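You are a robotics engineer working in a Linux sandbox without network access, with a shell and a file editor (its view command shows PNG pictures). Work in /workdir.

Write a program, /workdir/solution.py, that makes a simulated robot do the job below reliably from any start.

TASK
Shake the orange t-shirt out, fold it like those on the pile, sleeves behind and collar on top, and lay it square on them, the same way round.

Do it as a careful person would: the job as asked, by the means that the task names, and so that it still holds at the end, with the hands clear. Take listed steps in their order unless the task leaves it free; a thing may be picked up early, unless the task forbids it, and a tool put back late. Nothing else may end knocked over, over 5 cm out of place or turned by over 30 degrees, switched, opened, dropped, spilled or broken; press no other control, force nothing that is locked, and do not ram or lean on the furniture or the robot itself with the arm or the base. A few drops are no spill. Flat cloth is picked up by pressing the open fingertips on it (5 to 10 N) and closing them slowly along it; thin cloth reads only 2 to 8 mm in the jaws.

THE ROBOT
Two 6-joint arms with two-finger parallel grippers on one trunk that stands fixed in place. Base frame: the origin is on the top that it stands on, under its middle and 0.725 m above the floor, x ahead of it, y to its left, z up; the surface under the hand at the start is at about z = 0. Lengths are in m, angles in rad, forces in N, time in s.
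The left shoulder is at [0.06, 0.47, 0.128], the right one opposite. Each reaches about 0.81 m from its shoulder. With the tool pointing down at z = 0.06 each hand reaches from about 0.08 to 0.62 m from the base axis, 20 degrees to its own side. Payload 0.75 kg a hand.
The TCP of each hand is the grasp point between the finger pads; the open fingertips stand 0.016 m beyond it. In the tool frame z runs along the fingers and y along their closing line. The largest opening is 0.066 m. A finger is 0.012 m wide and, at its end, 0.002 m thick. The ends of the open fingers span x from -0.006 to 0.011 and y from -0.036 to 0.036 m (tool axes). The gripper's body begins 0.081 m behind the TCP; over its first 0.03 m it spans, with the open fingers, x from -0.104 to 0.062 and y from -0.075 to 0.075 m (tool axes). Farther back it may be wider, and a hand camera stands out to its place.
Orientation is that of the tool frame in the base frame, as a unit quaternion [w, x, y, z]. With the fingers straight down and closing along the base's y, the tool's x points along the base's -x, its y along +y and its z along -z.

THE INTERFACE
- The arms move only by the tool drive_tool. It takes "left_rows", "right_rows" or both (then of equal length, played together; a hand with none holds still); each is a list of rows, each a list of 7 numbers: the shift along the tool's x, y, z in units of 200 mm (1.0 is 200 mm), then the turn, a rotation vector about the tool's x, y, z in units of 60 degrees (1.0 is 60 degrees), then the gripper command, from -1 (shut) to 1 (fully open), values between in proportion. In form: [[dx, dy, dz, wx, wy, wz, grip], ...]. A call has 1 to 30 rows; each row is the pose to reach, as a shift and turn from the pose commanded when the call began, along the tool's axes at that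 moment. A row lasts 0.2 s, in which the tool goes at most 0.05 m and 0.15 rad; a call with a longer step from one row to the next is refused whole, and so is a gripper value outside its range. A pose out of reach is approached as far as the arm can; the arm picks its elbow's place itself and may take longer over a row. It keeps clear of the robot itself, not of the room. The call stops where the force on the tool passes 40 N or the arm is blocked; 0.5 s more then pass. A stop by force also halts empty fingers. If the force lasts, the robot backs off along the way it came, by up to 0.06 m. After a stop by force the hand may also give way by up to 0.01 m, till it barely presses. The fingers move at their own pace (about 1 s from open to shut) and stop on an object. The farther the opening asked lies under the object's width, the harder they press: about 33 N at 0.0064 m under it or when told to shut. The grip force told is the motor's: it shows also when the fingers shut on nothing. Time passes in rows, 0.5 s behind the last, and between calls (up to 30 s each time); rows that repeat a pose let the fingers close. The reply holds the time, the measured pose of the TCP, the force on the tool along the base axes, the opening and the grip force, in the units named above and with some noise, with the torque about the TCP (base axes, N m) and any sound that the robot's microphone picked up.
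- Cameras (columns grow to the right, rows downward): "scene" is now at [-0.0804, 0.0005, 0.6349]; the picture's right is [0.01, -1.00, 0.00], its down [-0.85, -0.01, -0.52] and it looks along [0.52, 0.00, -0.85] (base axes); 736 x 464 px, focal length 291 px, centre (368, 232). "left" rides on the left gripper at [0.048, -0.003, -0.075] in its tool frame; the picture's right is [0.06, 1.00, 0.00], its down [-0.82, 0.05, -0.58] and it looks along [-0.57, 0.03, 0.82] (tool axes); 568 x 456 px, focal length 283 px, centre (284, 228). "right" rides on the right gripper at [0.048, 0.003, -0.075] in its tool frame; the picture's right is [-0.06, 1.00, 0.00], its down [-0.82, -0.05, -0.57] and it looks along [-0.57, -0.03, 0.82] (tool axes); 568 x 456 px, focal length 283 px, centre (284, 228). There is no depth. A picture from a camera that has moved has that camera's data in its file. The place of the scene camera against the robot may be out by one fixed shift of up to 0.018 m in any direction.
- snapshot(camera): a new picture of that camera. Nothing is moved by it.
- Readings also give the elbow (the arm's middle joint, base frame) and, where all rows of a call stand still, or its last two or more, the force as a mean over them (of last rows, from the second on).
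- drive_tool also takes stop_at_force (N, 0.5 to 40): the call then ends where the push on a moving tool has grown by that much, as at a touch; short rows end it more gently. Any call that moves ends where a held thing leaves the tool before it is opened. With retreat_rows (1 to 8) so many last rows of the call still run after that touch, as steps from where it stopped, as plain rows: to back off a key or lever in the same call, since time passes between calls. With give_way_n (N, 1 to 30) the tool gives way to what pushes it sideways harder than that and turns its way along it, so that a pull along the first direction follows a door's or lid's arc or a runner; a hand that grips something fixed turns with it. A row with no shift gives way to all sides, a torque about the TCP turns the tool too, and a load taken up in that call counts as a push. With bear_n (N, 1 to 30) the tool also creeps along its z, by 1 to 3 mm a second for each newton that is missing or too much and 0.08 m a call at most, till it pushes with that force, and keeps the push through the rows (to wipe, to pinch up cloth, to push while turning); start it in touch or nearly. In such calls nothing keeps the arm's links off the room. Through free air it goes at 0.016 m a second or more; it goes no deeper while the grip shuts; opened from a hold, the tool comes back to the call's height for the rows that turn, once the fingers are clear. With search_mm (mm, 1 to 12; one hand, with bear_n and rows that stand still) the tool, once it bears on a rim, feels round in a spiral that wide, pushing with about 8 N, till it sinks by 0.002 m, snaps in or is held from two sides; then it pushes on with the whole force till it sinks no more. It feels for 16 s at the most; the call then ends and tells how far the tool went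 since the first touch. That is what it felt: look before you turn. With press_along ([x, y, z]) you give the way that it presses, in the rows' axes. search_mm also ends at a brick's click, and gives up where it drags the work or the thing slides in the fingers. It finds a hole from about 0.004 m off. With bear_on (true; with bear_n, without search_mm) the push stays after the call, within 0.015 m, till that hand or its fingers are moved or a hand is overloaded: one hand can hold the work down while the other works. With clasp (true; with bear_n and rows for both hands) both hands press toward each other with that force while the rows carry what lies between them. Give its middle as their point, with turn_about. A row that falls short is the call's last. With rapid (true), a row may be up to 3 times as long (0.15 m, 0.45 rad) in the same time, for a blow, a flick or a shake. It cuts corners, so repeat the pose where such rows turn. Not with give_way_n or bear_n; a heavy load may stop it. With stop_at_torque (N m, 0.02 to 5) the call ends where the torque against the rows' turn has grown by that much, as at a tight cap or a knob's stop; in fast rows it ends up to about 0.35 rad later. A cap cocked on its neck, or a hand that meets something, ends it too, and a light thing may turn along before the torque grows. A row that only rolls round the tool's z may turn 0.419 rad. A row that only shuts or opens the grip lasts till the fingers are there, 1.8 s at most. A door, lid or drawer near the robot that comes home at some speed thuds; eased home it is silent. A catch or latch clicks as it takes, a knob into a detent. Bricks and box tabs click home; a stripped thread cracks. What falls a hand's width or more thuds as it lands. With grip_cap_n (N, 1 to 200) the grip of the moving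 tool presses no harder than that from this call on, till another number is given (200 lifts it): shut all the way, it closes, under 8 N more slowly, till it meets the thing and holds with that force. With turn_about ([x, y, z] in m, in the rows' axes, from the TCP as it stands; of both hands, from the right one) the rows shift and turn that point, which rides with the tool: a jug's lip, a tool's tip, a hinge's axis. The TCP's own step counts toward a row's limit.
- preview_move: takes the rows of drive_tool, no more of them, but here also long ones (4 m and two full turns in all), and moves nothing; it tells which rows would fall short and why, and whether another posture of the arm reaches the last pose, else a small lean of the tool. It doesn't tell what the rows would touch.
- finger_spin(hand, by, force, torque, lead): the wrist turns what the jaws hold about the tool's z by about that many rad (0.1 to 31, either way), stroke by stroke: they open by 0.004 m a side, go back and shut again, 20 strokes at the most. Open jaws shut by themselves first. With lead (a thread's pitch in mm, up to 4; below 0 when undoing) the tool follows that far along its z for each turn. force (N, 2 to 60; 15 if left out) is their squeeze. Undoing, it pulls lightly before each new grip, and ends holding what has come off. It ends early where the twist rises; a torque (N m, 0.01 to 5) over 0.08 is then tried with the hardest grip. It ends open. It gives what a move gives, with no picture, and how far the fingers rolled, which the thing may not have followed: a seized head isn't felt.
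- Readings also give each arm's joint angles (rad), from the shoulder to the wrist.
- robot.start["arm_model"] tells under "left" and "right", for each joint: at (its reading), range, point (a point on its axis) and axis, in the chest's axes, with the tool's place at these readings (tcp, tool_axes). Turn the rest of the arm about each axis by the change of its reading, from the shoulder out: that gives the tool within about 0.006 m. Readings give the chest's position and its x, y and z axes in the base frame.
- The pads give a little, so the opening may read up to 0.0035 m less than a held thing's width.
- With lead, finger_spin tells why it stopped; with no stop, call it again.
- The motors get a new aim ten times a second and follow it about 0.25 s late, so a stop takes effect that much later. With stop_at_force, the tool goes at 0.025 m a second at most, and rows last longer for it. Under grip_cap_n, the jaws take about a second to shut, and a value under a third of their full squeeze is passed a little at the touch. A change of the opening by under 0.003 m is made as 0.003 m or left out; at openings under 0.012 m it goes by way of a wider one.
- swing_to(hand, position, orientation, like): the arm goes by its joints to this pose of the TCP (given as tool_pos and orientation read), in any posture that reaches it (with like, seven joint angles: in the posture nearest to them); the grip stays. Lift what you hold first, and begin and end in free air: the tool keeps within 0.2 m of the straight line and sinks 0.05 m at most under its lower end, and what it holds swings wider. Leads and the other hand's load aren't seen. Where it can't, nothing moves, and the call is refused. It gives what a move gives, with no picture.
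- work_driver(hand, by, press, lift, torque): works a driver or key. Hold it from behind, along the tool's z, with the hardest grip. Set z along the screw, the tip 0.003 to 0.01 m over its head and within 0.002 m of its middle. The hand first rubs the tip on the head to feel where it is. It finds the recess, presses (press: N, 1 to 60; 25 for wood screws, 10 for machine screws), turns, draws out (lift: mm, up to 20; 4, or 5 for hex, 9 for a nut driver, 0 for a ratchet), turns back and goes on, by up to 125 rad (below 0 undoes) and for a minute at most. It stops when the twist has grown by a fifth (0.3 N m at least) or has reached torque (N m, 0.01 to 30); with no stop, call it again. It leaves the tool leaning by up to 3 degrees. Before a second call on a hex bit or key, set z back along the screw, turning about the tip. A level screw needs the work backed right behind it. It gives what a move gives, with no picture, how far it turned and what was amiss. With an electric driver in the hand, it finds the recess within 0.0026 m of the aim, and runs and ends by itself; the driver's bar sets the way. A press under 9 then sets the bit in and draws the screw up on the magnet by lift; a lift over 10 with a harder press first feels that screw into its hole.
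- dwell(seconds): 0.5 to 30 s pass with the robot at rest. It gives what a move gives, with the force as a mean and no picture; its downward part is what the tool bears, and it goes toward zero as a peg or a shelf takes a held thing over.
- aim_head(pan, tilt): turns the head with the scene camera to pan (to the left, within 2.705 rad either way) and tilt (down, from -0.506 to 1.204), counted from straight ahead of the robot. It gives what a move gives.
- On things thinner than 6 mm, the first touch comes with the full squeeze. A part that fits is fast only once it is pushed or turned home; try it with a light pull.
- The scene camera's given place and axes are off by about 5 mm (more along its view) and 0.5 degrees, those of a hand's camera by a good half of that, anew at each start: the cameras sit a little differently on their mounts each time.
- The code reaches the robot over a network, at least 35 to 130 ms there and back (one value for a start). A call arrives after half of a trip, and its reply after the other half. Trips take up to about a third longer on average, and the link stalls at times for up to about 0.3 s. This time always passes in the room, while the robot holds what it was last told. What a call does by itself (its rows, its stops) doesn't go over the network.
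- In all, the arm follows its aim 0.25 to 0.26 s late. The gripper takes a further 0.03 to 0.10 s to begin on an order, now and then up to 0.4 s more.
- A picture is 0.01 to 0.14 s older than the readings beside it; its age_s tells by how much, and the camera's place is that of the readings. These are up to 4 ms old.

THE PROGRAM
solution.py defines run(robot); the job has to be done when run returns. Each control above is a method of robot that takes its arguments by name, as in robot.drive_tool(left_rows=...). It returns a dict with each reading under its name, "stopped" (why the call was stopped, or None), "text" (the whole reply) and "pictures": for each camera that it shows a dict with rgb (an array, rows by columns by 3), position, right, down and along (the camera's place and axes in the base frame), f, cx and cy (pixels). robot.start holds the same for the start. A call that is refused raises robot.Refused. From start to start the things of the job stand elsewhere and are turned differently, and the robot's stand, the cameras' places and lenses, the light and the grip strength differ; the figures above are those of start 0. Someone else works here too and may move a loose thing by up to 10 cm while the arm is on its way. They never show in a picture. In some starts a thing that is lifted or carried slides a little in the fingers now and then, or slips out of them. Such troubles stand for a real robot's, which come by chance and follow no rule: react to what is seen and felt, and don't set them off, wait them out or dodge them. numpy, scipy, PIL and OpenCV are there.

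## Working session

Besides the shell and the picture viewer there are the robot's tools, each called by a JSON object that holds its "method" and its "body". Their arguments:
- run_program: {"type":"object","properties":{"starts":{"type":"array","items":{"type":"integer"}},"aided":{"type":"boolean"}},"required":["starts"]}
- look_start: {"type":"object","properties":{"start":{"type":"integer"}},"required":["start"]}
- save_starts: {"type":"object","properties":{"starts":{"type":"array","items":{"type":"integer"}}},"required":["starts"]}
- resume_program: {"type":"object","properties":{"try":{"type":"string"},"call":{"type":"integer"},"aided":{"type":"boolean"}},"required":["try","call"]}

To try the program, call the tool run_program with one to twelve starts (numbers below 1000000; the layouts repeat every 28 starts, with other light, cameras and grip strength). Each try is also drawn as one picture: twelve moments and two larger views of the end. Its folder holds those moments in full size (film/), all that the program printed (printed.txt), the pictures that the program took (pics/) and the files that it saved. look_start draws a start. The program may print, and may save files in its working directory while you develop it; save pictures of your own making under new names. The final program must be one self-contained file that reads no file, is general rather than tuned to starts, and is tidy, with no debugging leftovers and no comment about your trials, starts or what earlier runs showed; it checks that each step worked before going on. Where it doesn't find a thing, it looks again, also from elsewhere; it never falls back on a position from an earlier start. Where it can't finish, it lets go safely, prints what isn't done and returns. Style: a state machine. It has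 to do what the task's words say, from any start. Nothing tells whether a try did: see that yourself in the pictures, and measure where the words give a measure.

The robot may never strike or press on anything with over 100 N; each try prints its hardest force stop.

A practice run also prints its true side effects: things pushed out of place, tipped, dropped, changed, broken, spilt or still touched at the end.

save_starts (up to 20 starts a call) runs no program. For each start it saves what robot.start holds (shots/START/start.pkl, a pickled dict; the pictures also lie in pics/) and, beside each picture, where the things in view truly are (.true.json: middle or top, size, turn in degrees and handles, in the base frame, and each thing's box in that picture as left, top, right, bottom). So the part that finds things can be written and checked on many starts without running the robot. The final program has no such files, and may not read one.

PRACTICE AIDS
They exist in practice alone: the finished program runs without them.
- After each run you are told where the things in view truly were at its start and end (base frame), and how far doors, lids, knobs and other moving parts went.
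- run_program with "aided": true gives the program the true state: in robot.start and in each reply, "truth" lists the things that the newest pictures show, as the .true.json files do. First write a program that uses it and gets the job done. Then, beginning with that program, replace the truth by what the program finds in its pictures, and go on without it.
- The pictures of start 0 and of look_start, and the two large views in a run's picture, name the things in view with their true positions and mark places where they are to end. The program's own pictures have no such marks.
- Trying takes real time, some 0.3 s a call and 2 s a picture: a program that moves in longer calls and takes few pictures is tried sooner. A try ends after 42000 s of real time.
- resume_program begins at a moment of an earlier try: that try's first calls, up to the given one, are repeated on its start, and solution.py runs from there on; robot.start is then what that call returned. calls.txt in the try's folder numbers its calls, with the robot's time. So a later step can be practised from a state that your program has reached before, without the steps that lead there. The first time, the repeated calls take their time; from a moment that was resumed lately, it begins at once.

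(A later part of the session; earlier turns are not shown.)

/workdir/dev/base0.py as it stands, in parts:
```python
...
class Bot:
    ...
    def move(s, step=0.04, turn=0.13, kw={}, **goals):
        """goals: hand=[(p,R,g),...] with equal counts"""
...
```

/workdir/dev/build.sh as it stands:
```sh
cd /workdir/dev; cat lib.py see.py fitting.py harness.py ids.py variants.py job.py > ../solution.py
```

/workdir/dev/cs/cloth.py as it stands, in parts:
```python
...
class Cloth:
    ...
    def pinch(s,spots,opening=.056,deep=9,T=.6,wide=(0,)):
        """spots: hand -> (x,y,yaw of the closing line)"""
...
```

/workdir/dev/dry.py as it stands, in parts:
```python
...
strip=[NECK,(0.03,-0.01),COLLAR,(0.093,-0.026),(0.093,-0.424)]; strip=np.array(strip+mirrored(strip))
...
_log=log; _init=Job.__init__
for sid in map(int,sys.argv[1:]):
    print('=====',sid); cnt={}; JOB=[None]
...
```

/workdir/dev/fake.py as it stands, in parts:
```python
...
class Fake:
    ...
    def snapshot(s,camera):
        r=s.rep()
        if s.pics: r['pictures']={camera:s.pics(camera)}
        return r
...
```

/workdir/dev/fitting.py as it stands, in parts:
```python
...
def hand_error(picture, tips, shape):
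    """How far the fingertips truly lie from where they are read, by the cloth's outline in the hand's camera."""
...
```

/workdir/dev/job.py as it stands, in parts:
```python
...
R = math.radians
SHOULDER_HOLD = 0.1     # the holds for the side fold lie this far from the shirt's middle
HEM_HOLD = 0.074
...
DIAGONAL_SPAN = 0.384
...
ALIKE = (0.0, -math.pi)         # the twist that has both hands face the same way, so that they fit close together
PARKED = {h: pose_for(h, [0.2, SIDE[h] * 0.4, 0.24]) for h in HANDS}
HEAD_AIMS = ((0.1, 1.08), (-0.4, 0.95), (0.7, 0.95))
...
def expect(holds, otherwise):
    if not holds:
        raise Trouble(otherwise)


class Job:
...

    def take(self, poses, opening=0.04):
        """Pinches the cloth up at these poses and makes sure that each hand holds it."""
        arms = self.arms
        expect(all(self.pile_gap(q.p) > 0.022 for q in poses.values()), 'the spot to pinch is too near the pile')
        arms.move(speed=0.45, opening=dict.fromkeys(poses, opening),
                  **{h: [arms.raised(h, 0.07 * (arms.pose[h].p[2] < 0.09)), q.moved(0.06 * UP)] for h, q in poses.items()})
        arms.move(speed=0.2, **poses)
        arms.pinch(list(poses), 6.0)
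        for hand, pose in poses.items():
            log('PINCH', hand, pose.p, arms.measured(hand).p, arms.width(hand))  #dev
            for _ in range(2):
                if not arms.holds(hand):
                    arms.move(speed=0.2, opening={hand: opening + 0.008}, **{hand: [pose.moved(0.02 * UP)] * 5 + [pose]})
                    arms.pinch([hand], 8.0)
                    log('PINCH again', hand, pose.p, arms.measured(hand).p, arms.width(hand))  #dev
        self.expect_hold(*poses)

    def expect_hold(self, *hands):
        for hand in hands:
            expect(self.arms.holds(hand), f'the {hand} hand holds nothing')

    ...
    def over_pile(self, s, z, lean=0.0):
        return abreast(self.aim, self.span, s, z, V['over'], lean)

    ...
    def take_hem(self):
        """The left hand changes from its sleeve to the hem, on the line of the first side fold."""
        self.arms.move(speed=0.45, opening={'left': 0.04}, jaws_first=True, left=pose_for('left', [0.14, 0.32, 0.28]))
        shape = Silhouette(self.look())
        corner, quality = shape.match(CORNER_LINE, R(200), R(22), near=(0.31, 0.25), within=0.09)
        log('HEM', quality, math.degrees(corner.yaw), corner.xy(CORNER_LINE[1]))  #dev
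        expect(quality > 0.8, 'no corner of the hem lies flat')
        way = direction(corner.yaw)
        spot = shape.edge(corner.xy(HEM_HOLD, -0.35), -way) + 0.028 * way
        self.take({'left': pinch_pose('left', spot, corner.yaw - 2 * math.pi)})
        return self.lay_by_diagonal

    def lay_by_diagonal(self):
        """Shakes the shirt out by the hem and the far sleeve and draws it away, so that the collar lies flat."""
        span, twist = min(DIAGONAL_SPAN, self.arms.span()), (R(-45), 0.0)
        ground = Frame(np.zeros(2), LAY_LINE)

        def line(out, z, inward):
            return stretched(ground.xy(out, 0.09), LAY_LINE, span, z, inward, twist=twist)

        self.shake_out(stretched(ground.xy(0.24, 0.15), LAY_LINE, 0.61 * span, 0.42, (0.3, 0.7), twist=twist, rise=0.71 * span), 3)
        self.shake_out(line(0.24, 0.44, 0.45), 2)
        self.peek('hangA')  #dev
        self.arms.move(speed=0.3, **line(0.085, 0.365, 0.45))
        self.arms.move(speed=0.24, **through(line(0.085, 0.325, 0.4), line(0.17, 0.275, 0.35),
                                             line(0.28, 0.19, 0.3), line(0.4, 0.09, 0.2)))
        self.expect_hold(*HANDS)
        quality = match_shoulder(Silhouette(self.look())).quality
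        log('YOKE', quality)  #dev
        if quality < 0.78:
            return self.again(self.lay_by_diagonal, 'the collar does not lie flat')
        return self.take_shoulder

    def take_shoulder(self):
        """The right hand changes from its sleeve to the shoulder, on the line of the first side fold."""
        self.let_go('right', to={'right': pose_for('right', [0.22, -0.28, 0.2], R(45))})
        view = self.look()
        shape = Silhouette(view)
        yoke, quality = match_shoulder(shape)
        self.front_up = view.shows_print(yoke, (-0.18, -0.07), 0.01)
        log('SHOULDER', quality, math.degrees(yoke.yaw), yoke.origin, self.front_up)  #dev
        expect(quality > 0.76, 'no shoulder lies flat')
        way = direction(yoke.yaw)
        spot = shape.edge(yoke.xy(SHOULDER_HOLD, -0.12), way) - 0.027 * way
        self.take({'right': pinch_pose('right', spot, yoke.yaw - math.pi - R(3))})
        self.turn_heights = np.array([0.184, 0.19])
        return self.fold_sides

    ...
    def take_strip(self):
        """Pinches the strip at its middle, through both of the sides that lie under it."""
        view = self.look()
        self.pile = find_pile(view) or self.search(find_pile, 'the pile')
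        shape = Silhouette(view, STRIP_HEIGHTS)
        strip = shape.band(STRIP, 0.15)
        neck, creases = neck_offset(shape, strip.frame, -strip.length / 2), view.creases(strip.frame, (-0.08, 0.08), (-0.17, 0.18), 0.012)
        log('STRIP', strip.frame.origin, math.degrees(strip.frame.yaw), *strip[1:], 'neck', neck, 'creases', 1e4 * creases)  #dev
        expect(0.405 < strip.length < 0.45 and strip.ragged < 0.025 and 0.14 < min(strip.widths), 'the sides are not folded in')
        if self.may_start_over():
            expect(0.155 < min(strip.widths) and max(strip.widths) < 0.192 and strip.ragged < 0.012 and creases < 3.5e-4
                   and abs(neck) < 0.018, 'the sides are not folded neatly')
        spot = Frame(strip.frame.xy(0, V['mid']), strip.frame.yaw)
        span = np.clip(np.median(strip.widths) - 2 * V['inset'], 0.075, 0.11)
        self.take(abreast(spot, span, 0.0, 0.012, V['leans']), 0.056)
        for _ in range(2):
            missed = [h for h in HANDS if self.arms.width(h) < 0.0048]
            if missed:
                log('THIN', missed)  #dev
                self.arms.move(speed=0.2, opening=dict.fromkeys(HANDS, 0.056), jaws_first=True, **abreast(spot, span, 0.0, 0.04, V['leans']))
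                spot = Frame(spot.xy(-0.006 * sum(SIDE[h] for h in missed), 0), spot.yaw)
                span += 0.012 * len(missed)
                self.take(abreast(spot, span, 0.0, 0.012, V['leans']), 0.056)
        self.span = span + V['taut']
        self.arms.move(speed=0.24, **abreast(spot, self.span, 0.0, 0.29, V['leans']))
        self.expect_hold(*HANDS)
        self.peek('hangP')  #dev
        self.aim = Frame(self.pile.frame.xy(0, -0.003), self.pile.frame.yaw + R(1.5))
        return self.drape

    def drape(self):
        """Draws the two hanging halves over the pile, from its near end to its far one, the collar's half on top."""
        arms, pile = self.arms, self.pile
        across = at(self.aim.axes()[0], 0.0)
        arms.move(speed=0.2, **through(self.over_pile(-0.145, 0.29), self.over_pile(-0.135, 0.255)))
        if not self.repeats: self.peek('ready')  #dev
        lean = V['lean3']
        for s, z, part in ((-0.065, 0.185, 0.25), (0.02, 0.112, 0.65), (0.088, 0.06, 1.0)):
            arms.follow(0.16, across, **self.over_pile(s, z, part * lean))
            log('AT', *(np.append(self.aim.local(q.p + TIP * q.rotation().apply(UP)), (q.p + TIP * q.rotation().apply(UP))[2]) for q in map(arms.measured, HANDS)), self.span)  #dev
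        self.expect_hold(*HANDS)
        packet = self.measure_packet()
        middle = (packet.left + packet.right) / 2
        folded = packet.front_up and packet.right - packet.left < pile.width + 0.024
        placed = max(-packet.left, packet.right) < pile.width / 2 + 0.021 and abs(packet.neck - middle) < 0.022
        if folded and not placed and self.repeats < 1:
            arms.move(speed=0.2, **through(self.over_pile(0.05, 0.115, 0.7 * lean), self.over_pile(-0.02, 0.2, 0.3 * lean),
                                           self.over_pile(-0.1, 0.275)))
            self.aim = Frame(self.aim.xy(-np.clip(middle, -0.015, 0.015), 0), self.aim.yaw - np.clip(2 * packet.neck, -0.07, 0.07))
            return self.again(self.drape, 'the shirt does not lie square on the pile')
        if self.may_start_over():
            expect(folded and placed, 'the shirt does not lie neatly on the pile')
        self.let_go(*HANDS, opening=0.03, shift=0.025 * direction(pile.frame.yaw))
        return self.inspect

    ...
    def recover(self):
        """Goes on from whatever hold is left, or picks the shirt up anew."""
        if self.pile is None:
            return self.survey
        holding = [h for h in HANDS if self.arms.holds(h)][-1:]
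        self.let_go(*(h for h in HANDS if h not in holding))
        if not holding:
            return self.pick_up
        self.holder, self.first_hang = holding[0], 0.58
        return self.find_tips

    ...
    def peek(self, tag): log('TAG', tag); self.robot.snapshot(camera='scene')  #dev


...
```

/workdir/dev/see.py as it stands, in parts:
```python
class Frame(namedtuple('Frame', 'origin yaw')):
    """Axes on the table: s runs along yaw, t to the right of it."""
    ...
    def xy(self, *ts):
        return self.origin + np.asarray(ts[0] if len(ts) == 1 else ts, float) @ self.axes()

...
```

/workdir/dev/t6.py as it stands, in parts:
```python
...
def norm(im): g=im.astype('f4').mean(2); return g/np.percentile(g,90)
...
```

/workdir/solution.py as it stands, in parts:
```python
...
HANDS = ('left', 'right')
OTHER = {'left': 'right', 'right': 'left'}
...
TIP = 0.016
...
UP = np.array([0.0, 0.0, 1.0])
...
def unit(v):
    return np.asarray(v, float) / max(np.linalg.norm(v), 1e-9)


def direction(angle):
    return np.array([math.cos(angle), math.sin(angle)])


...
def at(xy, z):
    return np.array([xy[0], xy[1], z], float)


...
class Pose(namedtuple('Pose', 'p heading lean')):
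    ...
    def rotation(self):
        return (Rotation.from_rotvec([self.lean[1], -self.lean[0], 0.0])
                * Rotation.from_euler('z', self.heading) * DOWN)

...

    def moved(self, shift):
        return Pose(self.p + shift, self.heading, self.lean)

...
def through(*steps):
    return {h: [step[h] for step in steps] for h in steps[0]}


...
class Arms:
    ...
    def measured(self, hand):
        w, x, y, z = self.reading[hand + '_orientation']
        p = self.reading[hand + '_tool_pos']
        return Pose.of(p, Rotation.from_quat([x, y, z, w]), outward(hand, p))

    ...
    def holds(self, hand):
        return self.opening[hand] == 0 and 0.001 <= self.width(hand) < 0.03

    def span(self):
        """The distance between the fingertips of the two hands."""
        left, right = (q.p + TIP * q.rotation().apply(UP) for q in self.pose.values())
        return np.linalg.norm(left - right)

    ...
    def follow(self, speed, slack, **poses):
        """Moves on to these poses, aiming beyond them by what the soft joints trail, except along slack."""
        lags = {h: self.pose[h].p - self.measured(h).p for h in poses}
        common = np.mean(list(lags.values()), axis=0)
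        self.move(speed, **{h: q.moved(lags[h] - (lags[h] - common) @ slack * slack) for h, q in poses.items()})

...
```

View /workdir/dev/o.png

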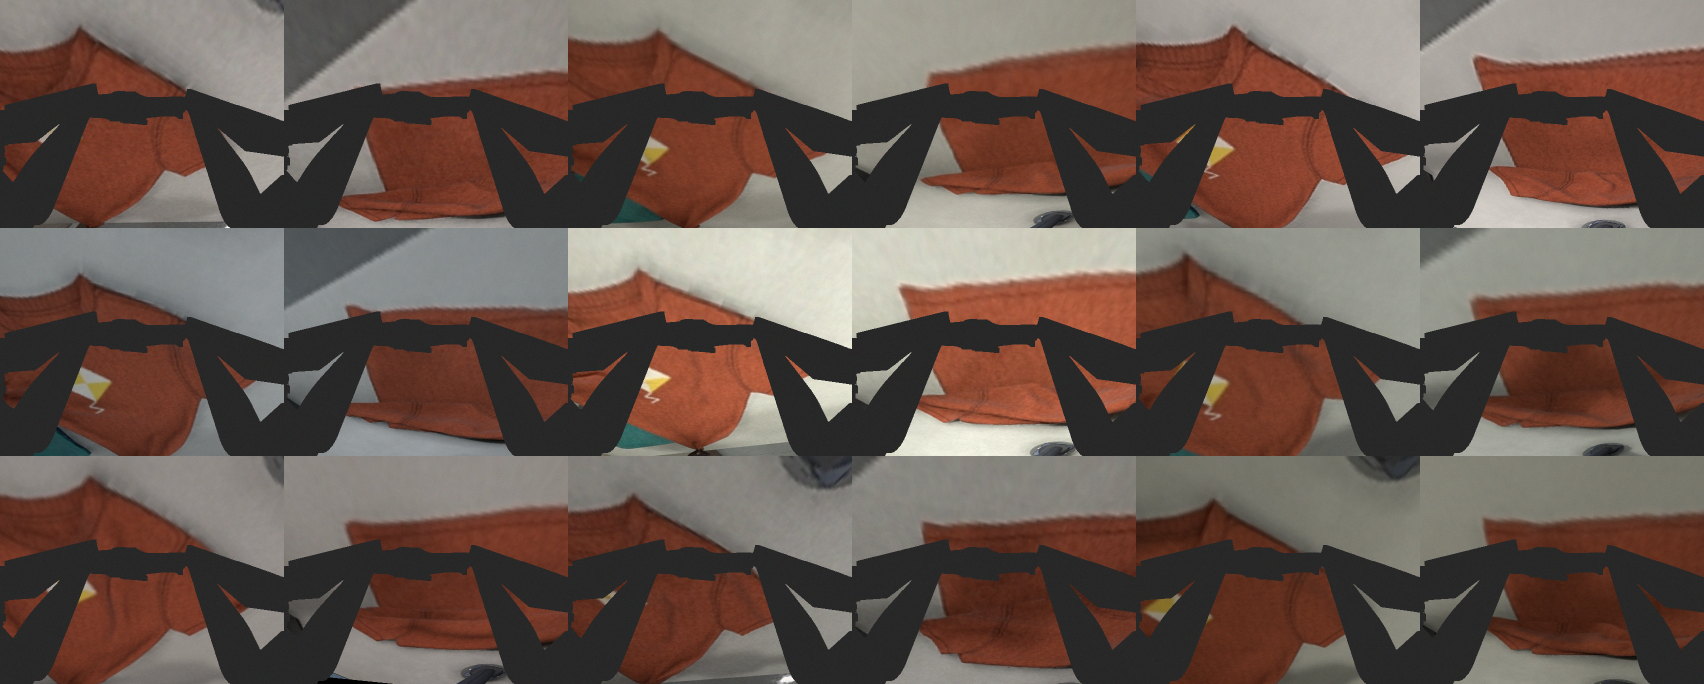

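```bash
cd /workdir/dev; python3 - <<'EOF'
s=open('job.py').read()
def rep(a,b,n=1):
    global s
    assert s.count(a)>=1,a
    s=s.replace(a,b)
rep("SHOULDER_HOLD = 0.1     #","SHOULDER_HOLD = 0.097   #")
rep('''    def take(self, poses, opening=0.04):
        """Pinches the cloth up at these poses and makes sure that each hand holds it."""''','''    def sighted(self, hand, pose, shape):
        """The pose corrected by what the hand's own camera shows of the shirt's outline from just above it."""
        self.arms.move(speed=0.2, **{hand: [pose.moved(at(-0.01 * direction(pose.heading), 0.035))] * 2})
        picture = self.robot.snapshot(camera=hand)['pictures'][hand]
        return pose.moved(-at(hand_error(picture, self.arms.measured(hand).tips(), shape), 0.0))

    def take(self, poses, opening=0.04, shape=None):
        """Pinches the cloth up at these poses, exactly if its shape is given, and makes sure that each hand holds it."""''')
rep('''        arms.move(speed=0.2, **poses)
        arms.pinch(list(poses), 6.0)''','''        if shape:
            poses = {h: self.sighted(h, q, shape) for h, q in poses.items()}
        if len(poses) == 2: arms.move(speed=0.2, **{h: [q.moved(0.025 * UP)] * 2 for h, q in poses.items()}); [self.robot.snapshot(camera=h) for h in HANDS]  #dev
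        arms.move(speed=0.2, **poses)
        arms.pinch(list(poses), 6.0)''')
rep('''                if not arms.holds(hand):
                    arms.move(speed=0.2, opening={hand: opening + 0.008}''','''                if not arms.holds(hand):
                    pose = pose.moved(at(0.01 * unit(arms.pose[OTHER[hand]].p - pose.p), 0.0))
                    arms.move(speed=0.2, opening={hand: opening + 0.008}''')
rep("corner.yaw - 2 * math.pi)})","corner.yaw - 2 * math.pi)}, shape=shape)")
rep("yoke.yaw - math.pi - R(3))})","yoke.yaw - math.pi - R(3))}, shape=shape)")
rep("np.array([0.184, 0.19])","np.array([0.185, 0.185])")
rep("span, twist = min(DIAGONAL_SPAN, self.arms.span()), (R(-45), 0.0)","span, twist = min(DIAGONAL_SPAN, self.arms.span()), (R(-45), R(V['twist'][self.repeats]))")
rep('''        if quality < 0.78:
            return self.again''','''        if quality < 0.8 and self.repeats < 1:
            return self.again''')
rep("expect(quality > 0.76, 'no shoulder lies flat')","expect(quality > 0.88, 'no shoulder lies flat')")
rep("spot = Frame(strip.frame.xy(0, V['mid']), strip.frame.yaw)","spot = Frame(strip.frame.xy(0, 0.007), strip.frame.yaw + R(1))")
rep("V['leans']","PINCH_LEANS"); rep("V['over']","DRAPE_LEANS")
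rep("PARKED = {","PINCH_LEANS = (0.68, -0.03)     # how far the left and the right hand then lean toward the other\nDRAPE_LEANS = (0.75, -0.05)\nPARKED = {")
rep("self.aim = Frame(self.pile.frame.xy(0, -0.003), self.pile.frame.yaw + R(1.5))","self.aim = Frame(self.pile.frame.xy(-0.002, -0.003), self.pile.frame.yaw)")
rep('''        arms.move(speed=0.2, **through(self.over_pile(-0.145, 0.29), self.over_pile(-0.135, 0.255)))
        if not self.repeats: self.peek('ready')  #dev
        lean = V['lean3']
        for s, z, part in ((-0.065, 0.185, 0.25), (0.02, 0.112, 0.65), (0.088, 0.06, 1.0)):
''','''        arms.move(speed=0.2, **self.over_pile(-0.145, 0.29))
        lean = -0.2
        for s, z, part in ((-0.135, 0.252, 0.0), (-0.065, 0.185, 0.25), (0.02, 0.112, 0.65), (0.088, 0.058, 1.0)):
''')
rep("""self.span)  #dev
        self.expect_hold(*HANDS)
        packet""","""self.span)  #dev
            if z > 0.25 and not self.repeats: self.peek('ready')  #dev
        self.expect_hold(*HANDS)
        packet""")
rep("holding = [h for h in HANDS if self.arms.holds(h)][-1:]","holding = [h for h in HANDS if self.arms.holds(h)][:1]")
open('job.py','w').write(s)
s=open('lib.py').read()
rep('''    def moved(self, shift):''','''    def tips(self):
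        return self.p + TIP * self.rotation().apply(UP)

    def moved(self, shift):''')
rep('''        left, right = (q.p + TIP * q.rotation().apply(UP) for q in self.pose.values())
        return np.linalg.norm(left - right)''','''        return np.linalg.norm(self.pose['left'].tips() - self.pose['right'].tips())''')
rep("q.moved(lags[h] - (lags[h] - common) @ slack * slack)","q.moved(0.85 * (lags[h] - (lags[h] - common) @ slack * slack))")
open('lib.py','w').write(s)
EOF
cat > variants.py <<'EOF'

def variant(s):
    return dict(limit=100, twist=[(65,120),(110,50)][s%2], inset=[0.036,0.04][s//2%2], taut=[0.009,0.014][(s+s//4)%2])
EOF
sed -i 's/for sid in map(int,sys.argv\[1:\]):/hand_error=lambda *a: np.array([0.004,-0.003])\nfor sid in map(int,sys.argv[1:]):/' dry.py
sh build.sh; python3 dry.py 0 1 2 3 6 7 | grep -v "call \(4\|12\) "; FAIL=lay_by_diagonal python3 dry.py 0 | grep -v "call \(4\|12\) "
```

```text
===== 0
The shirt is shaken out, folded and laid on the pile.
       end 108
===== 1
The shirt is shaken out, folded and laid on the pile.
       end 108
===== 2
The shirt is shaken out, folded and laid on the pile.
       end 107
===== 3
The shirt is shaken out, folded and laid on the pile.
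       end 109
===== 6
The shirt is shaken out, folded and laid on the pile.
       end 107
===== 7
The shirt is shaken out, folded and laid on the pile.
       end 108
===== 0
lay_by_diagonal: the collar does not lie flat; once more
The shirt is shaken out, folded and laid on the pile.
       end 120
```

```bash
cd /workdir/dev; sed -i 's/limit=100/limit=170/' variants.py; sh build.sh; python3 dry.py 0 | tail -1
```

```text
       end 108
```

{"method": "run_program", "body": {"starts": [0,3,4,7,9,10,13,14,22,23,24,27], "aided": true}}

```text
start 0: the program ran to its end; ended at 192 s after 112 calls; force stops 0; side effects: none; picture: runs/020_start0/film.png
truly, at the start (base frame, m): orange t-shirt middle [0.147, 0.124, 0.03], its own corners (two of the hem, then the upper outer ends) [[0.174, 0.148, 0.002], [0.219, 0.11, 0.002], [0.197, 0.145, 0.023], [0.129, 0.094, 0.001]], the middle of its top edge [0.184, 0.062, 0.003], 21% lying open
truly, at the end (base frame, m): orange t-shirt middle [0.492, -0.138, 0.054], its own corners (two of the hem, then the upper outer ends) [[0.48, -0.244, 0.047], [0.402, -0.146, 0.047], [0.45, -0.199, 0.05], [0.431, -0.158, 0.053]], the middle of its top edge [0.419, -0.231, 0.043], 30% lying open; folded teal t-shirt middle [0.48, -0.131, 0.031], turned 136.0 degrees; folded blue t-shirt middle [0.484, -0.132, 0.01], turned 134.0 degrees
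lay_by_diagonal: the collar does not lie flat; once more
fold_sides: the sides are not folded evenly; once more
fold_sides: the sides are not folded evenly; once more
drape: the shirt does not lie square on the pile; once more
The shirt is shaken out, folded and laid on the pile.

start 3: the program ran to its end; ended at 316 s after 169 calls; force stops 0; side effects: none; picture: runs/020_start3/film.png
truly, at the start (base frame, m): orange t-shirt middle [0.11, 0.153, 0.03], its own corners (two of the hem, then the upper outer ends) [[0.143, 0.17, 0.002], [0.178, 0.123, 0.002], [0.164, 0.162, 0.023], [0.087, 0.129, 0.001]], the middle of its top edge [0.132, 0.085, 0.003], 21% lying open
truly, at the end (base frame, m): orange t-shirt middle [0.48, -0.121, 0.053], its own corners (two of the hem, then the upper outer ends) [[0.451, -0.225, 0.054], [0.378, -0.125, 0.047], [0.43, -0.171, 0.051], [0.457, -0.16, 0.051]], the middle of its top edge [0.408, -0.215, 0.043], 32% lying open; folded teal t-shirt middle [0.48, -0.131, 0.031], turned 136.0 degrees; folded blue t-shirt middle [0.484, -0.132, 0.01], turned 134.0 degrees
lay_by_diagonal: the collar does not lie flat; once more
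take_shoulder: no shoulder lies flat
fold_sides: the sides are not folded evenly; once more
The shirt is shaken out, folded and laid on the pile.

start 4: the program ran to its end; ended at 260 s after 137 calls; force stops 0; side effects: guest tee is still touched; picture: runs/020_start4/film.png
truly, at the start (base frame, m): orange t-shirt middle [0.207, 0.193, 0.03], its own corners (two of the hem, then the upper outer ends) [[0.237, 0.215, 0.002], [0.278, 0.173, 0.002], [0.259, 0.21, 0.023], [0.187, 0.165, 0.001]], the middle of its top edge [0.239, 0.129, 0.003], 21% lying open
truly, at the end (base frame, m): orange t-shirt middle [0.299, -0.045, 0.015], its own corners (two of the hem, then the upper outer ends) [[0.307, 0.059, 0.002], [0.413, 0.131, 0.054], [0.111, 0.067, 0.002], [0.304, -0.21, 0.023]], the middle of its top edge [0.228, -0.123, 0.013], 56% lying open; folded teal t-shirt middle [0.48, -0.131, 0.031], turned 136.0 degrees; folded blue t-shirt middle [0.484, -0.132, 0.01], turned 134.0 degrees
fold_sides: the sides are not folded evenly; once more
take_strip: no room for the hand
lay_by_diagonal: the collar does not lie flat; once more
take_shoulder: no shoulder lies flat
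Not done: the shirt does not lie neatly folded on the pile.

start 7: the program ran to its end; ended at 212 s after 115 calls; force stops 0; side effects: guest tee is still touched; picture: runs/020_start7/film.png
truly, at the start (base frame, m): orange t-shirt middle [0.164, 0.262, 0.03], its own corners (two of the hem, then the upper outer ends) [[0.201, 0.265, 0.002], [0.215, 0.208, 0.002], [0.217, 0.249, 0.023], [0.133, 0.248, 0.001]], the middle of its top edge [0.158, 0.19, 0.003], 21% lying open
truly, at the end (base frame, m): orange t-shirt middle [0.273, -0.123, 0.139], its own corners (two of the hem, then the upper outer ends) [[0.345, -0.084, 0.064], [0.226, -0.016, 0.002], [0.197, -0.115, 0.005], [0.292, -0.16, 0.394]], the middle of its top edge [0.339, -0.174, 0.163], 17% lying open; folded teal t-shirt middle [0.48, -0.06, 0.031], turned 136.0 degrees; folded blue t-shirt middle [0.484, -0.061, 0.01], turned 134.0 degrees
fold_sides: the sides are not folded evenly; once more
fold_sides: the sides are not folded evenly; once more
drape: the shirt does not lie neatly on the pile
spread: the left hand holds nothing
Not done: the shirt does not lie neatly folded on the pile.

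start 9: the program ran to its end; ended at 270 s after 139 calls; force stops 0; side effects: guest tee is still touched; picture: runs/020_start9/film.png
truly, at the start (base frame, m): orange t-shirt middle [0.126, 0.233, 0.03], its own corners (two of the hem, then the upper outer ends) [[0.163, 0.235, 0.002], [0.175, 0.178, 0.002], [0.179, 0.219, 0.023], [0.094, 0.221, 0.001]], the middle of its top edge [0.118, 0.162, 0.003], 21% lying open
truly, at the end (base frame, m): orange t-shirt middle [0.315, -0.014, 0.015], its own corners (two of the hem, then the upper outer ends) [[0.312, 0.063, 0.002], [0.464, 0.119, 0.02], [0.164, 0.147, 0.001], [0.368, -0.256, 0.023]], the middle of its top edge [0.171, -0.092, 0.018], 63% lying open; folded teal t-shirt middle [0.48, -0.131, 0.031], turned 136.0 degrees; folded blue t-shirt middle [0.484, -0.132, 0.01], turned 134.0 degrees
drape: the shirt does not lie neatly on the pile
lay_by_diagonal: the collar does not lie flat; once more
take_shoulder: no shoulder lies flat
Not done: the shirt does not lie neatly folded on the pile.

start 10: the program ran to its end; ended at 323 s after 176 calls; force stops 0; side effects: none; picture: runs/020_start10/film.png
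truly, at the start (base frame, m): orange t-shirt middle [0.136, 0.215, 0.03], its own corners (two of the hem, then the upper outer ends) [[0.168, 0.232, 0.002], [0.203, 0.185, 0.002], [0.19, 0.225, 0.023], [0.112, 0.19, 0.001]], the middle of its top edge [0.158, 0.147, 0.003], 21% lying open
truly, at the end (base frame, m): orange t-shirt middle [0.488, -0.052, 0.054], its own corners (two of the hem, then the upper outer ends) [[0.477, -0.166, 0.046], [0.399, -0.083, 0.054], [0.417, -0.063, 0.057], [0.442, -0.099, 0.052]], the middle of its top edge [0.418, -0.146, 0.044], 31% lying open; folded teal t-shirt middle [0.48, -0.06, 0.031], turned 136.0 degrees; folded blue t-shirt middle [0.484, -0.061, 0.01], turned 134.0 degrees
lay_by_diagonal: the collar does not lie flat; once more
take_shoulder: no shoulder lies flat
lay_by_diagonal: the collar does not lie flat; once more
The shirt is shaken out, folded and laid on the pile.

start 13: the program ran to its end; ended at 157 s after 85 calls; force stops 0; side effects: none; picture: runs/020_start13/film.png
truly, at the start (base frame, m): orange t-shirt middle [0.141, 0.257, 0.03], its own corners (two of the hem, then the upper outer ends) [[0.171, 0.278, 0.002], [0.211, 0.236, 0.002], [0.193, 0.273, 0.023], [0.12, 0.23, 0.001]], the middle of its top edge [0.171, 0.192, 0.003], 21% lying open
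truly, at the end (base frame, m): orange t-shirt middle [0.496, -0.052, 0.056], its own corners (two of the hem, then the upper outer ends) [[0.492, -0.153, 0.046], [0.393, -0.088, 0.051], [0.478, -0.105, 0.065], [0.454, -0.098, 0.046]], the middle of its top edge [0.413, -0.127, 0.043], 29% lying open; folded teal t-shirt middle [0.48, -0.06, 0.031], turned 136.0 degrees; folded blue t-shirt middle [0.484, -0.061, 0.01], turned 134.0 degrees
The shirt is shaken out, folded and laid on the pile.

start 14: the program ran to its end; ended at 326 s after 169 calls; force stops 0; side effects: guest tee is still touched; picture: runs/020_start14/film.png
truly, at the start (base frame, m): orange t-shirt middle [0.157, 0.193, 0.03], its own corners (two of the hem, then the upper outer ends) [[0.194, 0.194, 0.002], [0.205, 0.136, 0.002], [0.21, 0.178, 0.023], [0.125, 0.18, 0.001]], the middle of its top edge [0.148, 0.121, 0.003], 21% lying open
truly, at the end (base frame, m): orange t-shirt middle [0.218, -0.052, 0.01], its own corners (two of the hem, then the upper outer ends) [[0.274, 0.104, 0.002], [0.278, 0.129, 0.002], [0.226, -0.141, 0.008], [0.174, -0.084, 0.001]], the middle of its top edge [0.147, -0.213, 0.002], 44% lying open; folded teal t-shirt middle [0.48, -0.131, 0.031], turned 136.0 degrees; folded blue t-shirt middle [0.484, -0.132, 0.01], turned 134.0 degrees
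find_tips: no room for the hand
drape: the shirt does not lie neatly on the pile
fold_sides: the sides are not folded evenly; once more
fold_sides: the sides are not folded evenly; once more
take_strip: no room for the hand
Not done: the shirt does not lie neatly folded on the pile.

start 22: the program ran to its end; ended at 147 s after 85 calls; force stops 0; side effects: none; picture: runs/020_start22/film.png
truly, at the start (base frame, m): orange t-shirt middle [0.119, 0.124, 0.03], its own corners (two of the hem, then the upper outer ends) [[0.15, 0.144, 0.002], [0.19, 0.1, 0.002], [0.172, 0.138, 0.023], [0.098, 0.097, 0.001]], the middle of its top edge [0.149, 0.058, 0.003], 21% lying open
truly, at the end (base frame, m): orange t-shirt middle [0.485, -0.132, 0.056], its own corners (two of the hem, then the upper outer ends) [[0.467, -0.226, 0.052], [0.383, -0.165, 0.052], [0.472, -0.183, 0.075], [0.464, -0.193, 0.055]], the middle of its top edge [0.416, -0.21, 0.044], 29% lying open; folded teal t-shirt middle [0.48, -0.131, 0.031], turned 136.0 degrees; folded blue t-shirt middle [0.484, -0.132, 0.01], turned 134.0 degrees
The shirt is shaken out, folded and laid on the pile.

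start 23: the program ran to its end; ended at 330 s after 186 calls; force stops 0; side effects: guest tee is still touched; picture: runs/020_start23/film.png
truly, at the start (base frame, m): orange t-shirt middle [0.168, 0.089, 0.03], its own corners (two of the hem, then the upper outer ends) [[0.199, 0.108, 0.002], [0.238, 0.064, 0.002], [0.221, 0.102, 0.023], [0.146, 0.062, 0.001]], the middle of its top edge [0.196, 0.022, 0.003], 21% lying open
truly, at the end (base frame, m): orange t-shirt middle [0.196, -0.058, 0.013], its own corners (two of the hem, then the upper outer ends) [[0.315, 0.138, 0.014], [0.246, 0.136, 0.002], [0.234, -0.186, 0.001], [0.103, -0.125, 0.022]], the middle of its top edge [0.125, -0.229, 0.002], 47% lying open; folded teal t-shirt middle [0.48, -0.13, 0.031], turned 136.0 degrees; folded blue t-shirt middle [0.484, -0.132, 0.01], turned 134.0 degrees
lay_by_diagonal: the collar does not lie flat; once more
take_shoulder: no shoulder lies flat
fold_sides: the front is not on top; once more
fold_sides: the front is not on top; once more
fold_sides: the front is not on top
Not done: the shirt does not lie neatly folded on the pile.

start 24: the program ran to its end; ended at 183 s after 97 calls; force stops 0; side effects: none; picture: runs/020_start24/film.png
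truly, at the start (base frame, m): orange t-shirt middle [0.124, 0.169, 0.03], its own corners (two of the hem, then the upper outer ends) [[0.155, 0.19, 0.002], [0.195, 0.147, 0.002], [0.177, 0.185, 0.023], [0.104, 0.142, 0.001]], the middle of its top edge [0.155, 0.104, 0.003], 21% lying open
truly, at the end (base frame, m): orange t-shirt middle [0.497, -0.057, 0.055], its own corners (two of the hem, then the upper outer ends) [[0.468, -0.136, 0.06], [0.392, -0.087, 0.055], [0.488, -0.12, 0.067], [0.424, -0.076, 0.051]], the middle of its top edge [0.418, -0.131, 0.043], 28% lying open; folded teal t-shirt middle [0.48, -0.06, 0.031], turned 136.0 degrees; folded blue t-shirt middle [0.484, -0.061, 0.01], turned 134.0 degrees
fold_sides: the sides are not folded evenly; once more
fold_sides: the sides are not folded evenly; once more
The shirt is shaken out, folded and laid on the pile.

start 27: the program ran to its end; ended at 284 s after 145 calls; force stops 0; side effects: guest tee is still touched; picture: runs/020_start27/film.png
truly, at the start (base frame, m): orange t-shirt middle [0.193, 0.195, 0.03], its own corners (two of the hem, then the upper outer ends) [[0.23, 0.198, 0.002], [0.244, 0.141, 0.002], [0.246, 0.182, 0.023], [0.162, 0.181, 0.001]], the middle of its top edge [0.187, 0.123, 0.003], 21% lying open
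truly, at the end (base frame, m): orange t-shirt middle [0.336, -0.041, 0.021], its own corners (two of the hem, then the upper outer ends) [[0.434, 0.132, 0.005], [0.246, 0.086, 0.005], [0.375, -0.208, 0.006], [0.241, 0.046, 0.001]], the middle of its top edge [0.304, -0.203, 0.003], 42% lying open; folded teal t-shirt middle [0.48, -0.131, 0.031], turned 136.0 degrees; folded blue t-shirt middle [0.484, -0.132, 0.01], turned 134.0 degrees
lay_by_diagonal: the collar does not lie flat; once more
take_shoulder: no shoulder lies flat
lay_by_diagonal: the collar does not lie flat; once more
take_shoulder: no shoulder lies flat
Not done: the shirt does not lie neatly folded on the pile.
```

```bash
cd /workdir/dev; for s in 0 3 4 7 9 10 13 14 22 23 24 27; do echo "== $s"; grep -E "^(VARIANT|SPREAD|YOKE|SHOULDER|SIGHT|HELD|STRIP|THIN|PACKET|TROUBLE|GAPS)" ../runs/020_start$s/log.txt | sed -E 's/^HELD \[[^]]*\]/HELD/; s/ pile .*//; s/ +/ /g' | cut -c1-170; done
```

```text
== 0
VARIANT {'limit': 170, 'twist': (65, 120), 'inset': 0.036, 'taut': 0.009}
SPREAD 0.159 0.121
SIGHT [ 7.019 8.507 -2.012] [-0.381 -1.792 -0.474] 227 0.947
YOKE 0.659
YOKE 0.909
SHOULDER 1.0 209.185 [ 0.157 -0.119] True
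HELD [-0.002 0.012] 0.04 [0.185 0.185]
HELD [-0.003 -0.012] 0.0 [0.186 0.175]
HELD [-0.003 -0.007] 0.0 [0.188 0.185]
STRIP [ 0.214 -0.014] 60.116 [0.175 0.17 0.167 0.166 0.17 0.169 0.171 0.173 0.171] 0.432 0.004 neck 0.016 creases 0.6
PACKET [-0.118 0.098 -0.125 0.107] w 0.217 neck 0.002
PACKET [-0.095 0.114 -0.129 0.104] w 0.209 neck 0.025
PACKET [-0.09 0.116 -0.124 0.117] w 0.205 neck 0.034
== 3
VARIANT {'limit': 170, 'twist': (110, 50), 'inset': 0.04, 'taut': 0.014}
SPREAD 0.147 0.067
SIGHT [ 7.697 9.998 -0.246] [ 0.577 -0.904 -1.936] 300 0.983
YOKE 0.727
YOKE 0.75
SHOULDER 0.682 231.073 [ 0.223 -0.15 ] True
TROUBLE no shoulder lies flat
SPREAD 0.109 0.137
SPREAD 0.271 0.279
SIGHT [11.165 10.118 0.794] [ 0.84 -0.664 -2.613] 223 0.964
YOKE 1.0
SHOULDER 1.0 202.146 [ 0.158 -0.098] True
SIGHT [ 1.121 -11.241 0.338] [-0.241 0.034 -4.44 ] 678 1.0
HELD [-0.008 -0.011] 1.2 [0.185 0.185]
HELD [-0.001 0. ] 1.16 [0.191 0.194]
STRIP [ 0.22 -0.03] 65.54 [0.183 0.184 0.183 0.185 0.186 0.186 0.183 0.181 0.178] 0.434 0.002 neck -0.002 creases 0.0
PACKET [-0.12 0.104 -0.124 0.103] w 0.224 neck -0.003
PACKET [-0.12 0.106 -0.117 0.116] w 0.227 neck 0.019
== 4
VARIANT {'limit': 170, 'twist': (65, 120), 'inset': 0.036, 'taut': 0.014}
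SPREAD 0.133 0.097
SIGHT [-2.109 7.503 1.577] [1.091 0.324 2.08 ] 213 1.0
YOKE 1.0
SHOULDER 0.977 217.424 [ 0.171 -0.107] True
SIGHT [-2.881 0.306 5.029] [ 0.381 -0.519 3.72 ] 331 0.994
HELD [-0.005 -0.012] 0.0 [0.185 0.185]
HELD [ 0.003 -0.004] 0.12 [0.189 0.194]
STRIP [ 0.21 -0.034] 64.088 [0.171 0.176 0.178 0.18 0.182 0.182 0.184 0.186 0.186] 0.428 0.003 neck 0.011 creases 1.2
GAPS [0.345 0.269 0.195 0.122 0.057 0.001]
TROUBLE no room for the hand
SPREAD 0.213 0.171
SIGHT [1.936 9.398 0.329] [0.659 0.16 0.037] 221 0.995
YOKE 0.659
YOKE 0.795
SHOULDER 0.818 227.696 [ 0.19 -0.143] True
TROUBLE no shoulder lies flat
== 7
VARIANT {'limit': 170, 'twist': (110, 50), 'inset': 0.04, 'taut': 0.009}
SPREAD 0.241 0.203
SIGHT [ 6.953 14.586 1.305] [ 0.176 -0.28 -1.648] 223 0.951
YOKE 1.0
SHOULDER 1.0 210.905 [ 0.162 -0.115] True
SIGHT [ 5.096 -4.477 -1.388] [-0.041 -1.042 1.015] 157 0.994
HELD [-0.009 -0.013] 2.72 [0.185 0.185]
HELD [-0.011 -0.006] 3.28 [0.192 0.195]
HELD [0. 0.004] 3.16 [0.201 0.201]
STRIP [ 0.226 -0.021] 64.508 [0.185 0.185 0.183 0.182 0.183 0.181 0.182 0.183 0.184] 0.428 0.005 neck -0.003 creases 1.6
PACKET [-0.123 0.113 -0.115 0.098] w 0.236 neck -0.001
TROUBLE the shirt does not lie neatly on the pile
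TROUBLE the left hand holds nothing
== 9
VARIANT {'limit': 170, 'twist': (110, 50), 'inset': 0.036, 'taut': 0.014}
SPREAD 0.233 0.161
SIGHT [ 0.052 8.998 -4.12 ] [-1.055 -5.607 2.279] 200 0.855
YOKE 0.909
SHOULDER 1.0 205.793 [ 0.142 -0.103] True
SIGHT [ 0.585 -3.228 -0.275] [ 0.486 0.433 -3.863] 361 1.0
HELD [-0.004 0.003] 0.0 [0.185 0.185]
STRIP [ 0.219 -0.023] 63.91 [0.175 0.176 0.175 0.176 0.178 0.179 0.177 0.173 0.172] 0.432 0.003 neck 0.012 creases 0.0
PACKET [-0.114 0.112 -0.114 0.103] w 0.226 neck 0.009
TROUBLE the shirt does not lie neatly on the pile
SPREAD 0.237 0.169
SIGHT [ 1.695 8.178 -1.359] [-1.369 -2.897 1.871] 210 0.914
YOKE 0.75
YOKE 0.659
SHOULDER 0.659 211.638 [ 0.159 -0.104] True
TROUBLE no shoulder lies flat
== 10
VARIANT {'limit': 170, 'twist': (65, 120), 'inset': 0.04, 'taut': 0.009}
SPREAD 0.267 0.215
SIGHT [ 6.426 1.973 -0.608] [-0.262 1.603 0.622] 352 1.0
YOKE 0.705
YOKE 0.727
SHOULDER 0.727 211.135 [ 0.151 -0.132] True
TROUBLE no shoulder lies flat
SPREAD 0.083 0.139
SPREAD 0.221 0.165
SIGHT [ 6.793 -2.818 2.859] [ 1.009 -1.15 1.752] 281 0.904
YOKE 0.591
YOKE 0.864
SHOULDER 0.886 232.532 [ 0.236 -0.153] True
SIGHT [-7.222 13.041 3.425] [-0.294 -3.761 0.065] 212 1.0
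HELD [0.004 0.005] 0.0 [0.185 0.185]
STRIP [ 0.209 -0.022] 60.116 [0.178 0.179 0.178 0.18 0.181 0.181 0.183 0.182 0.18 ] 0.427 0.004 neck 0.026 creases 0.32
PACKET [-0.121 0.101 -0.113 0.112] w 0.221 neck 0.021
PACKET [-0.121 0.099 -0.114 0.121] w 0.22 neck 0.022
== 13
VARIANT {'limit': 170, 'twist': (110, 50), 'inset': 0.036, 'taut': 0.009}
SPREAD 0.159 0.123
SIGHT [10.761 -0.557 -0.28 ] [-0.221 0.9 1.587] 312 0.936
YOKE 1.0
SHOULDER 1.0 206.773 [ 0.164 -0.111] True
SIGHT [8.68 5.093 2.053] [ 0.826 -2.988 0.398] 391 0.992
HELD [0.004 0.004] 0.0 [0.185 0.185]
STRIP [ 0.223 -0.024] 60.994 [0.172 0.175 0.175 0.174 0.174 0.176 0.175 0.176 0.179] 0.429 0.007 neck 0.001 creases 0.16
PACKET [-0.093 0.115 -0.108 0.122] w 0.207 neck -0.005
PACKET [-0.091 0.118 -0.101 0.127] w 0.209 neck 0.002
== 14
VARIANT {'limit': 170, 'twist': (65, 120), 'inset': 0.04, 'taut': 0.014}
GAPS [ 0.242 0.242 0.211 0.149 0.097 0.065 0.059 -0.004]
TROUBLE no room for the hand
SPREAD 0.201 0.139
SIGHT [ 5.833 10.017 3.07 ] [1.779 0.963 4.766] 382 0.99
YOKE 1.0
SHOULDER 1.0 200.281 [ 0.151 -0.088] True
SIGHT [ 5.747 -10.517 3.215] [-0.331 -0.073 -2.285] 835 0.998
HELD [-0.012 -0.008] 0.0 [0.185 0.185]
STRIP [ 0.225 -0.016] 65.043 [0.17 0.175 0.178 0.178 0.178 0.178 0.178 0.178 0.178] 0.432 0.001 neck -0.001 creases 0.0
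PACKET [-0.115 0.107 -0.128 0.116] w 0.223 neck 0.017
TROUBLE the shirt does not lie neatly on the pile
SPREAD 0.237 0.193
SIGHT [ 3.275 11.359 0.013] [ 2.015 -0.682 5.016] 413 0.988
YOKE 0.886
SHOULDER 0.886 210.264 [ 0.152 -0.115] True
SIGHT [ 6.632 -10.101 2.96 ] [ 0.075 0.398 -2.003] 666 1.0
HELD [-0.01 0.022] 1.28 [0.185 0.185]
HELD [-0. 0.015] 1.04 [0.193 0.173]
HELD [0.006 0. ] 1.48 [0.194 0.161]
STRIP [ 0.225 -0.035] 66.24 [0.173 0.184 0.187 0.18 0.181 0.185 0.188 0.178 0.167] 0.43 0.01 neck -0.014 creases 1.12
GAPS [0.005 0.005 0.004 0.004 0.003 0.003 0.003]
TROUBLE no room for the hand
== 22
VARIANT {'limit': 170, 'twist': (65, 120), 'inset': 0.04, 'taut': 0.014}
SPREAD 0.147 0.111
SIGHT [11.352 -0.458 1.672] [-0.288 -0.598 0.675] 313 0.923
YOKE 1.0
SHOULDER 1.0 203.297 [ 0.152 -0.093] True
SIGHT [10.303 -3.919 -2.763] [-1.704 -0.944 -0.429] 746 1.0
HELD [-0.001 -0.005] 0.76 [0.185 0.185]
STRIP [ 0.228 -0.021] 64.292 [0.172 0.172 0.173 0.172 0.172 0.174 0.176 0.176 0.171] 0.421 0.009 neck 0.006 creases 1.36
PACKET [-0.093 0.104 -0.112 0.099] w 0.197 neck 0.012
PACKET [-0.09 0.105 -0.109 0.111] w 0.195 neck 0.014
== 23
VARIANT {'limit': 170, 'twist': (110, 50), 'inset': 0.04, 'taut': 0.009}
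SPREAD 0.151 0.091
SIGHT [5.404 1.142 1.234] [-0.697 0.266 0.069] 288 0.993
YOKE 0.75
YOKE 0.75
SHOULDER 0.727 225.465 [ 0.197 -0.15 ] True
TROUBLE no shoulder lies flat
SPREAD 0.081 0.101
SPREAD 0.087 0.161
SPREAD 0.197 0.147
SIGHT [ 4.022 2.337 -1.907] [-0.303 -2.192 0.667] 159 0.906
YOKE 0.932
SHOULDER 0.886 234.287 [ 0.235 -0.155] False
SIGHT [-0.693 9.231 6.733] [-1.612 -5.248 -1.825] 202 0.98
TROUBLE the front is not on top
== 24
VARIANT {'limit': 170, 'twist': (65, 120), 'inset': 0.036, 'taut': 0.009}
SPREAD 0.193 0.143
YOKE 0.818
SHOULDER 1.0 208.929 [ 0.147 -0.114] True
SIGHT [1.608 0.021 3.085] [ 2.121 -0.125 2.456] 322 1.0
HELD [0.014 0.005] 0.0 [0.185 0.185]
HELD [ 0.001 -0.009] 0.08 [0.174 0.181]
HELD [ 0. -0.003] 1.0 [0.173 0.188]
STRIP [ 0.214 -0.03 ] 63.375 [0.165 0.169 0.167 0.169 0.169 0.171 0.171 0.171 0.168] 0.428 0.003 neck 0.006 creases 2.28
PACKET [-0.089 0.105 -0.107 0.108] w 0.194 neck 0.004
PACKET [-0.079 0.109 -0.102 0.125] w 0.188 neck 0.01
== 27
VARIANT {'limit': 170, 'twist': (110, 50), 'inset': 0.04, 'taut': 0.014}
SPREAD 0.275 0.223
SIGHT [10.649 9.873 0.653] [ 0.051 0.051 -3.884] 183 1.0
YOKE 0.727
YOKE 0.75
SHOULDER 0.75 215.629 [ 0.168 -0.12 ] True
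TROUBLE no shoulder lies flat
SPREAD 0.073 0.137
SPREAD 0.123 0.107
SIGHT [-12.267 10.713 7.775] [-3.355 0.183 7.792] 188 0.676
YOKE 0.659
YOKE 0.659
SHOULDER 0.727 216.916 [ 0.243 -0.097] False
TROUBLE no shoulder lies flat
```

```bash
cd /workdir/dev; RES=0.0022 COLS=7 BOX="(0.06,0.56),(-0.34,0.24)" python3 sh.py 020 lay_by_diagonal all
```

```text
(no output)
```

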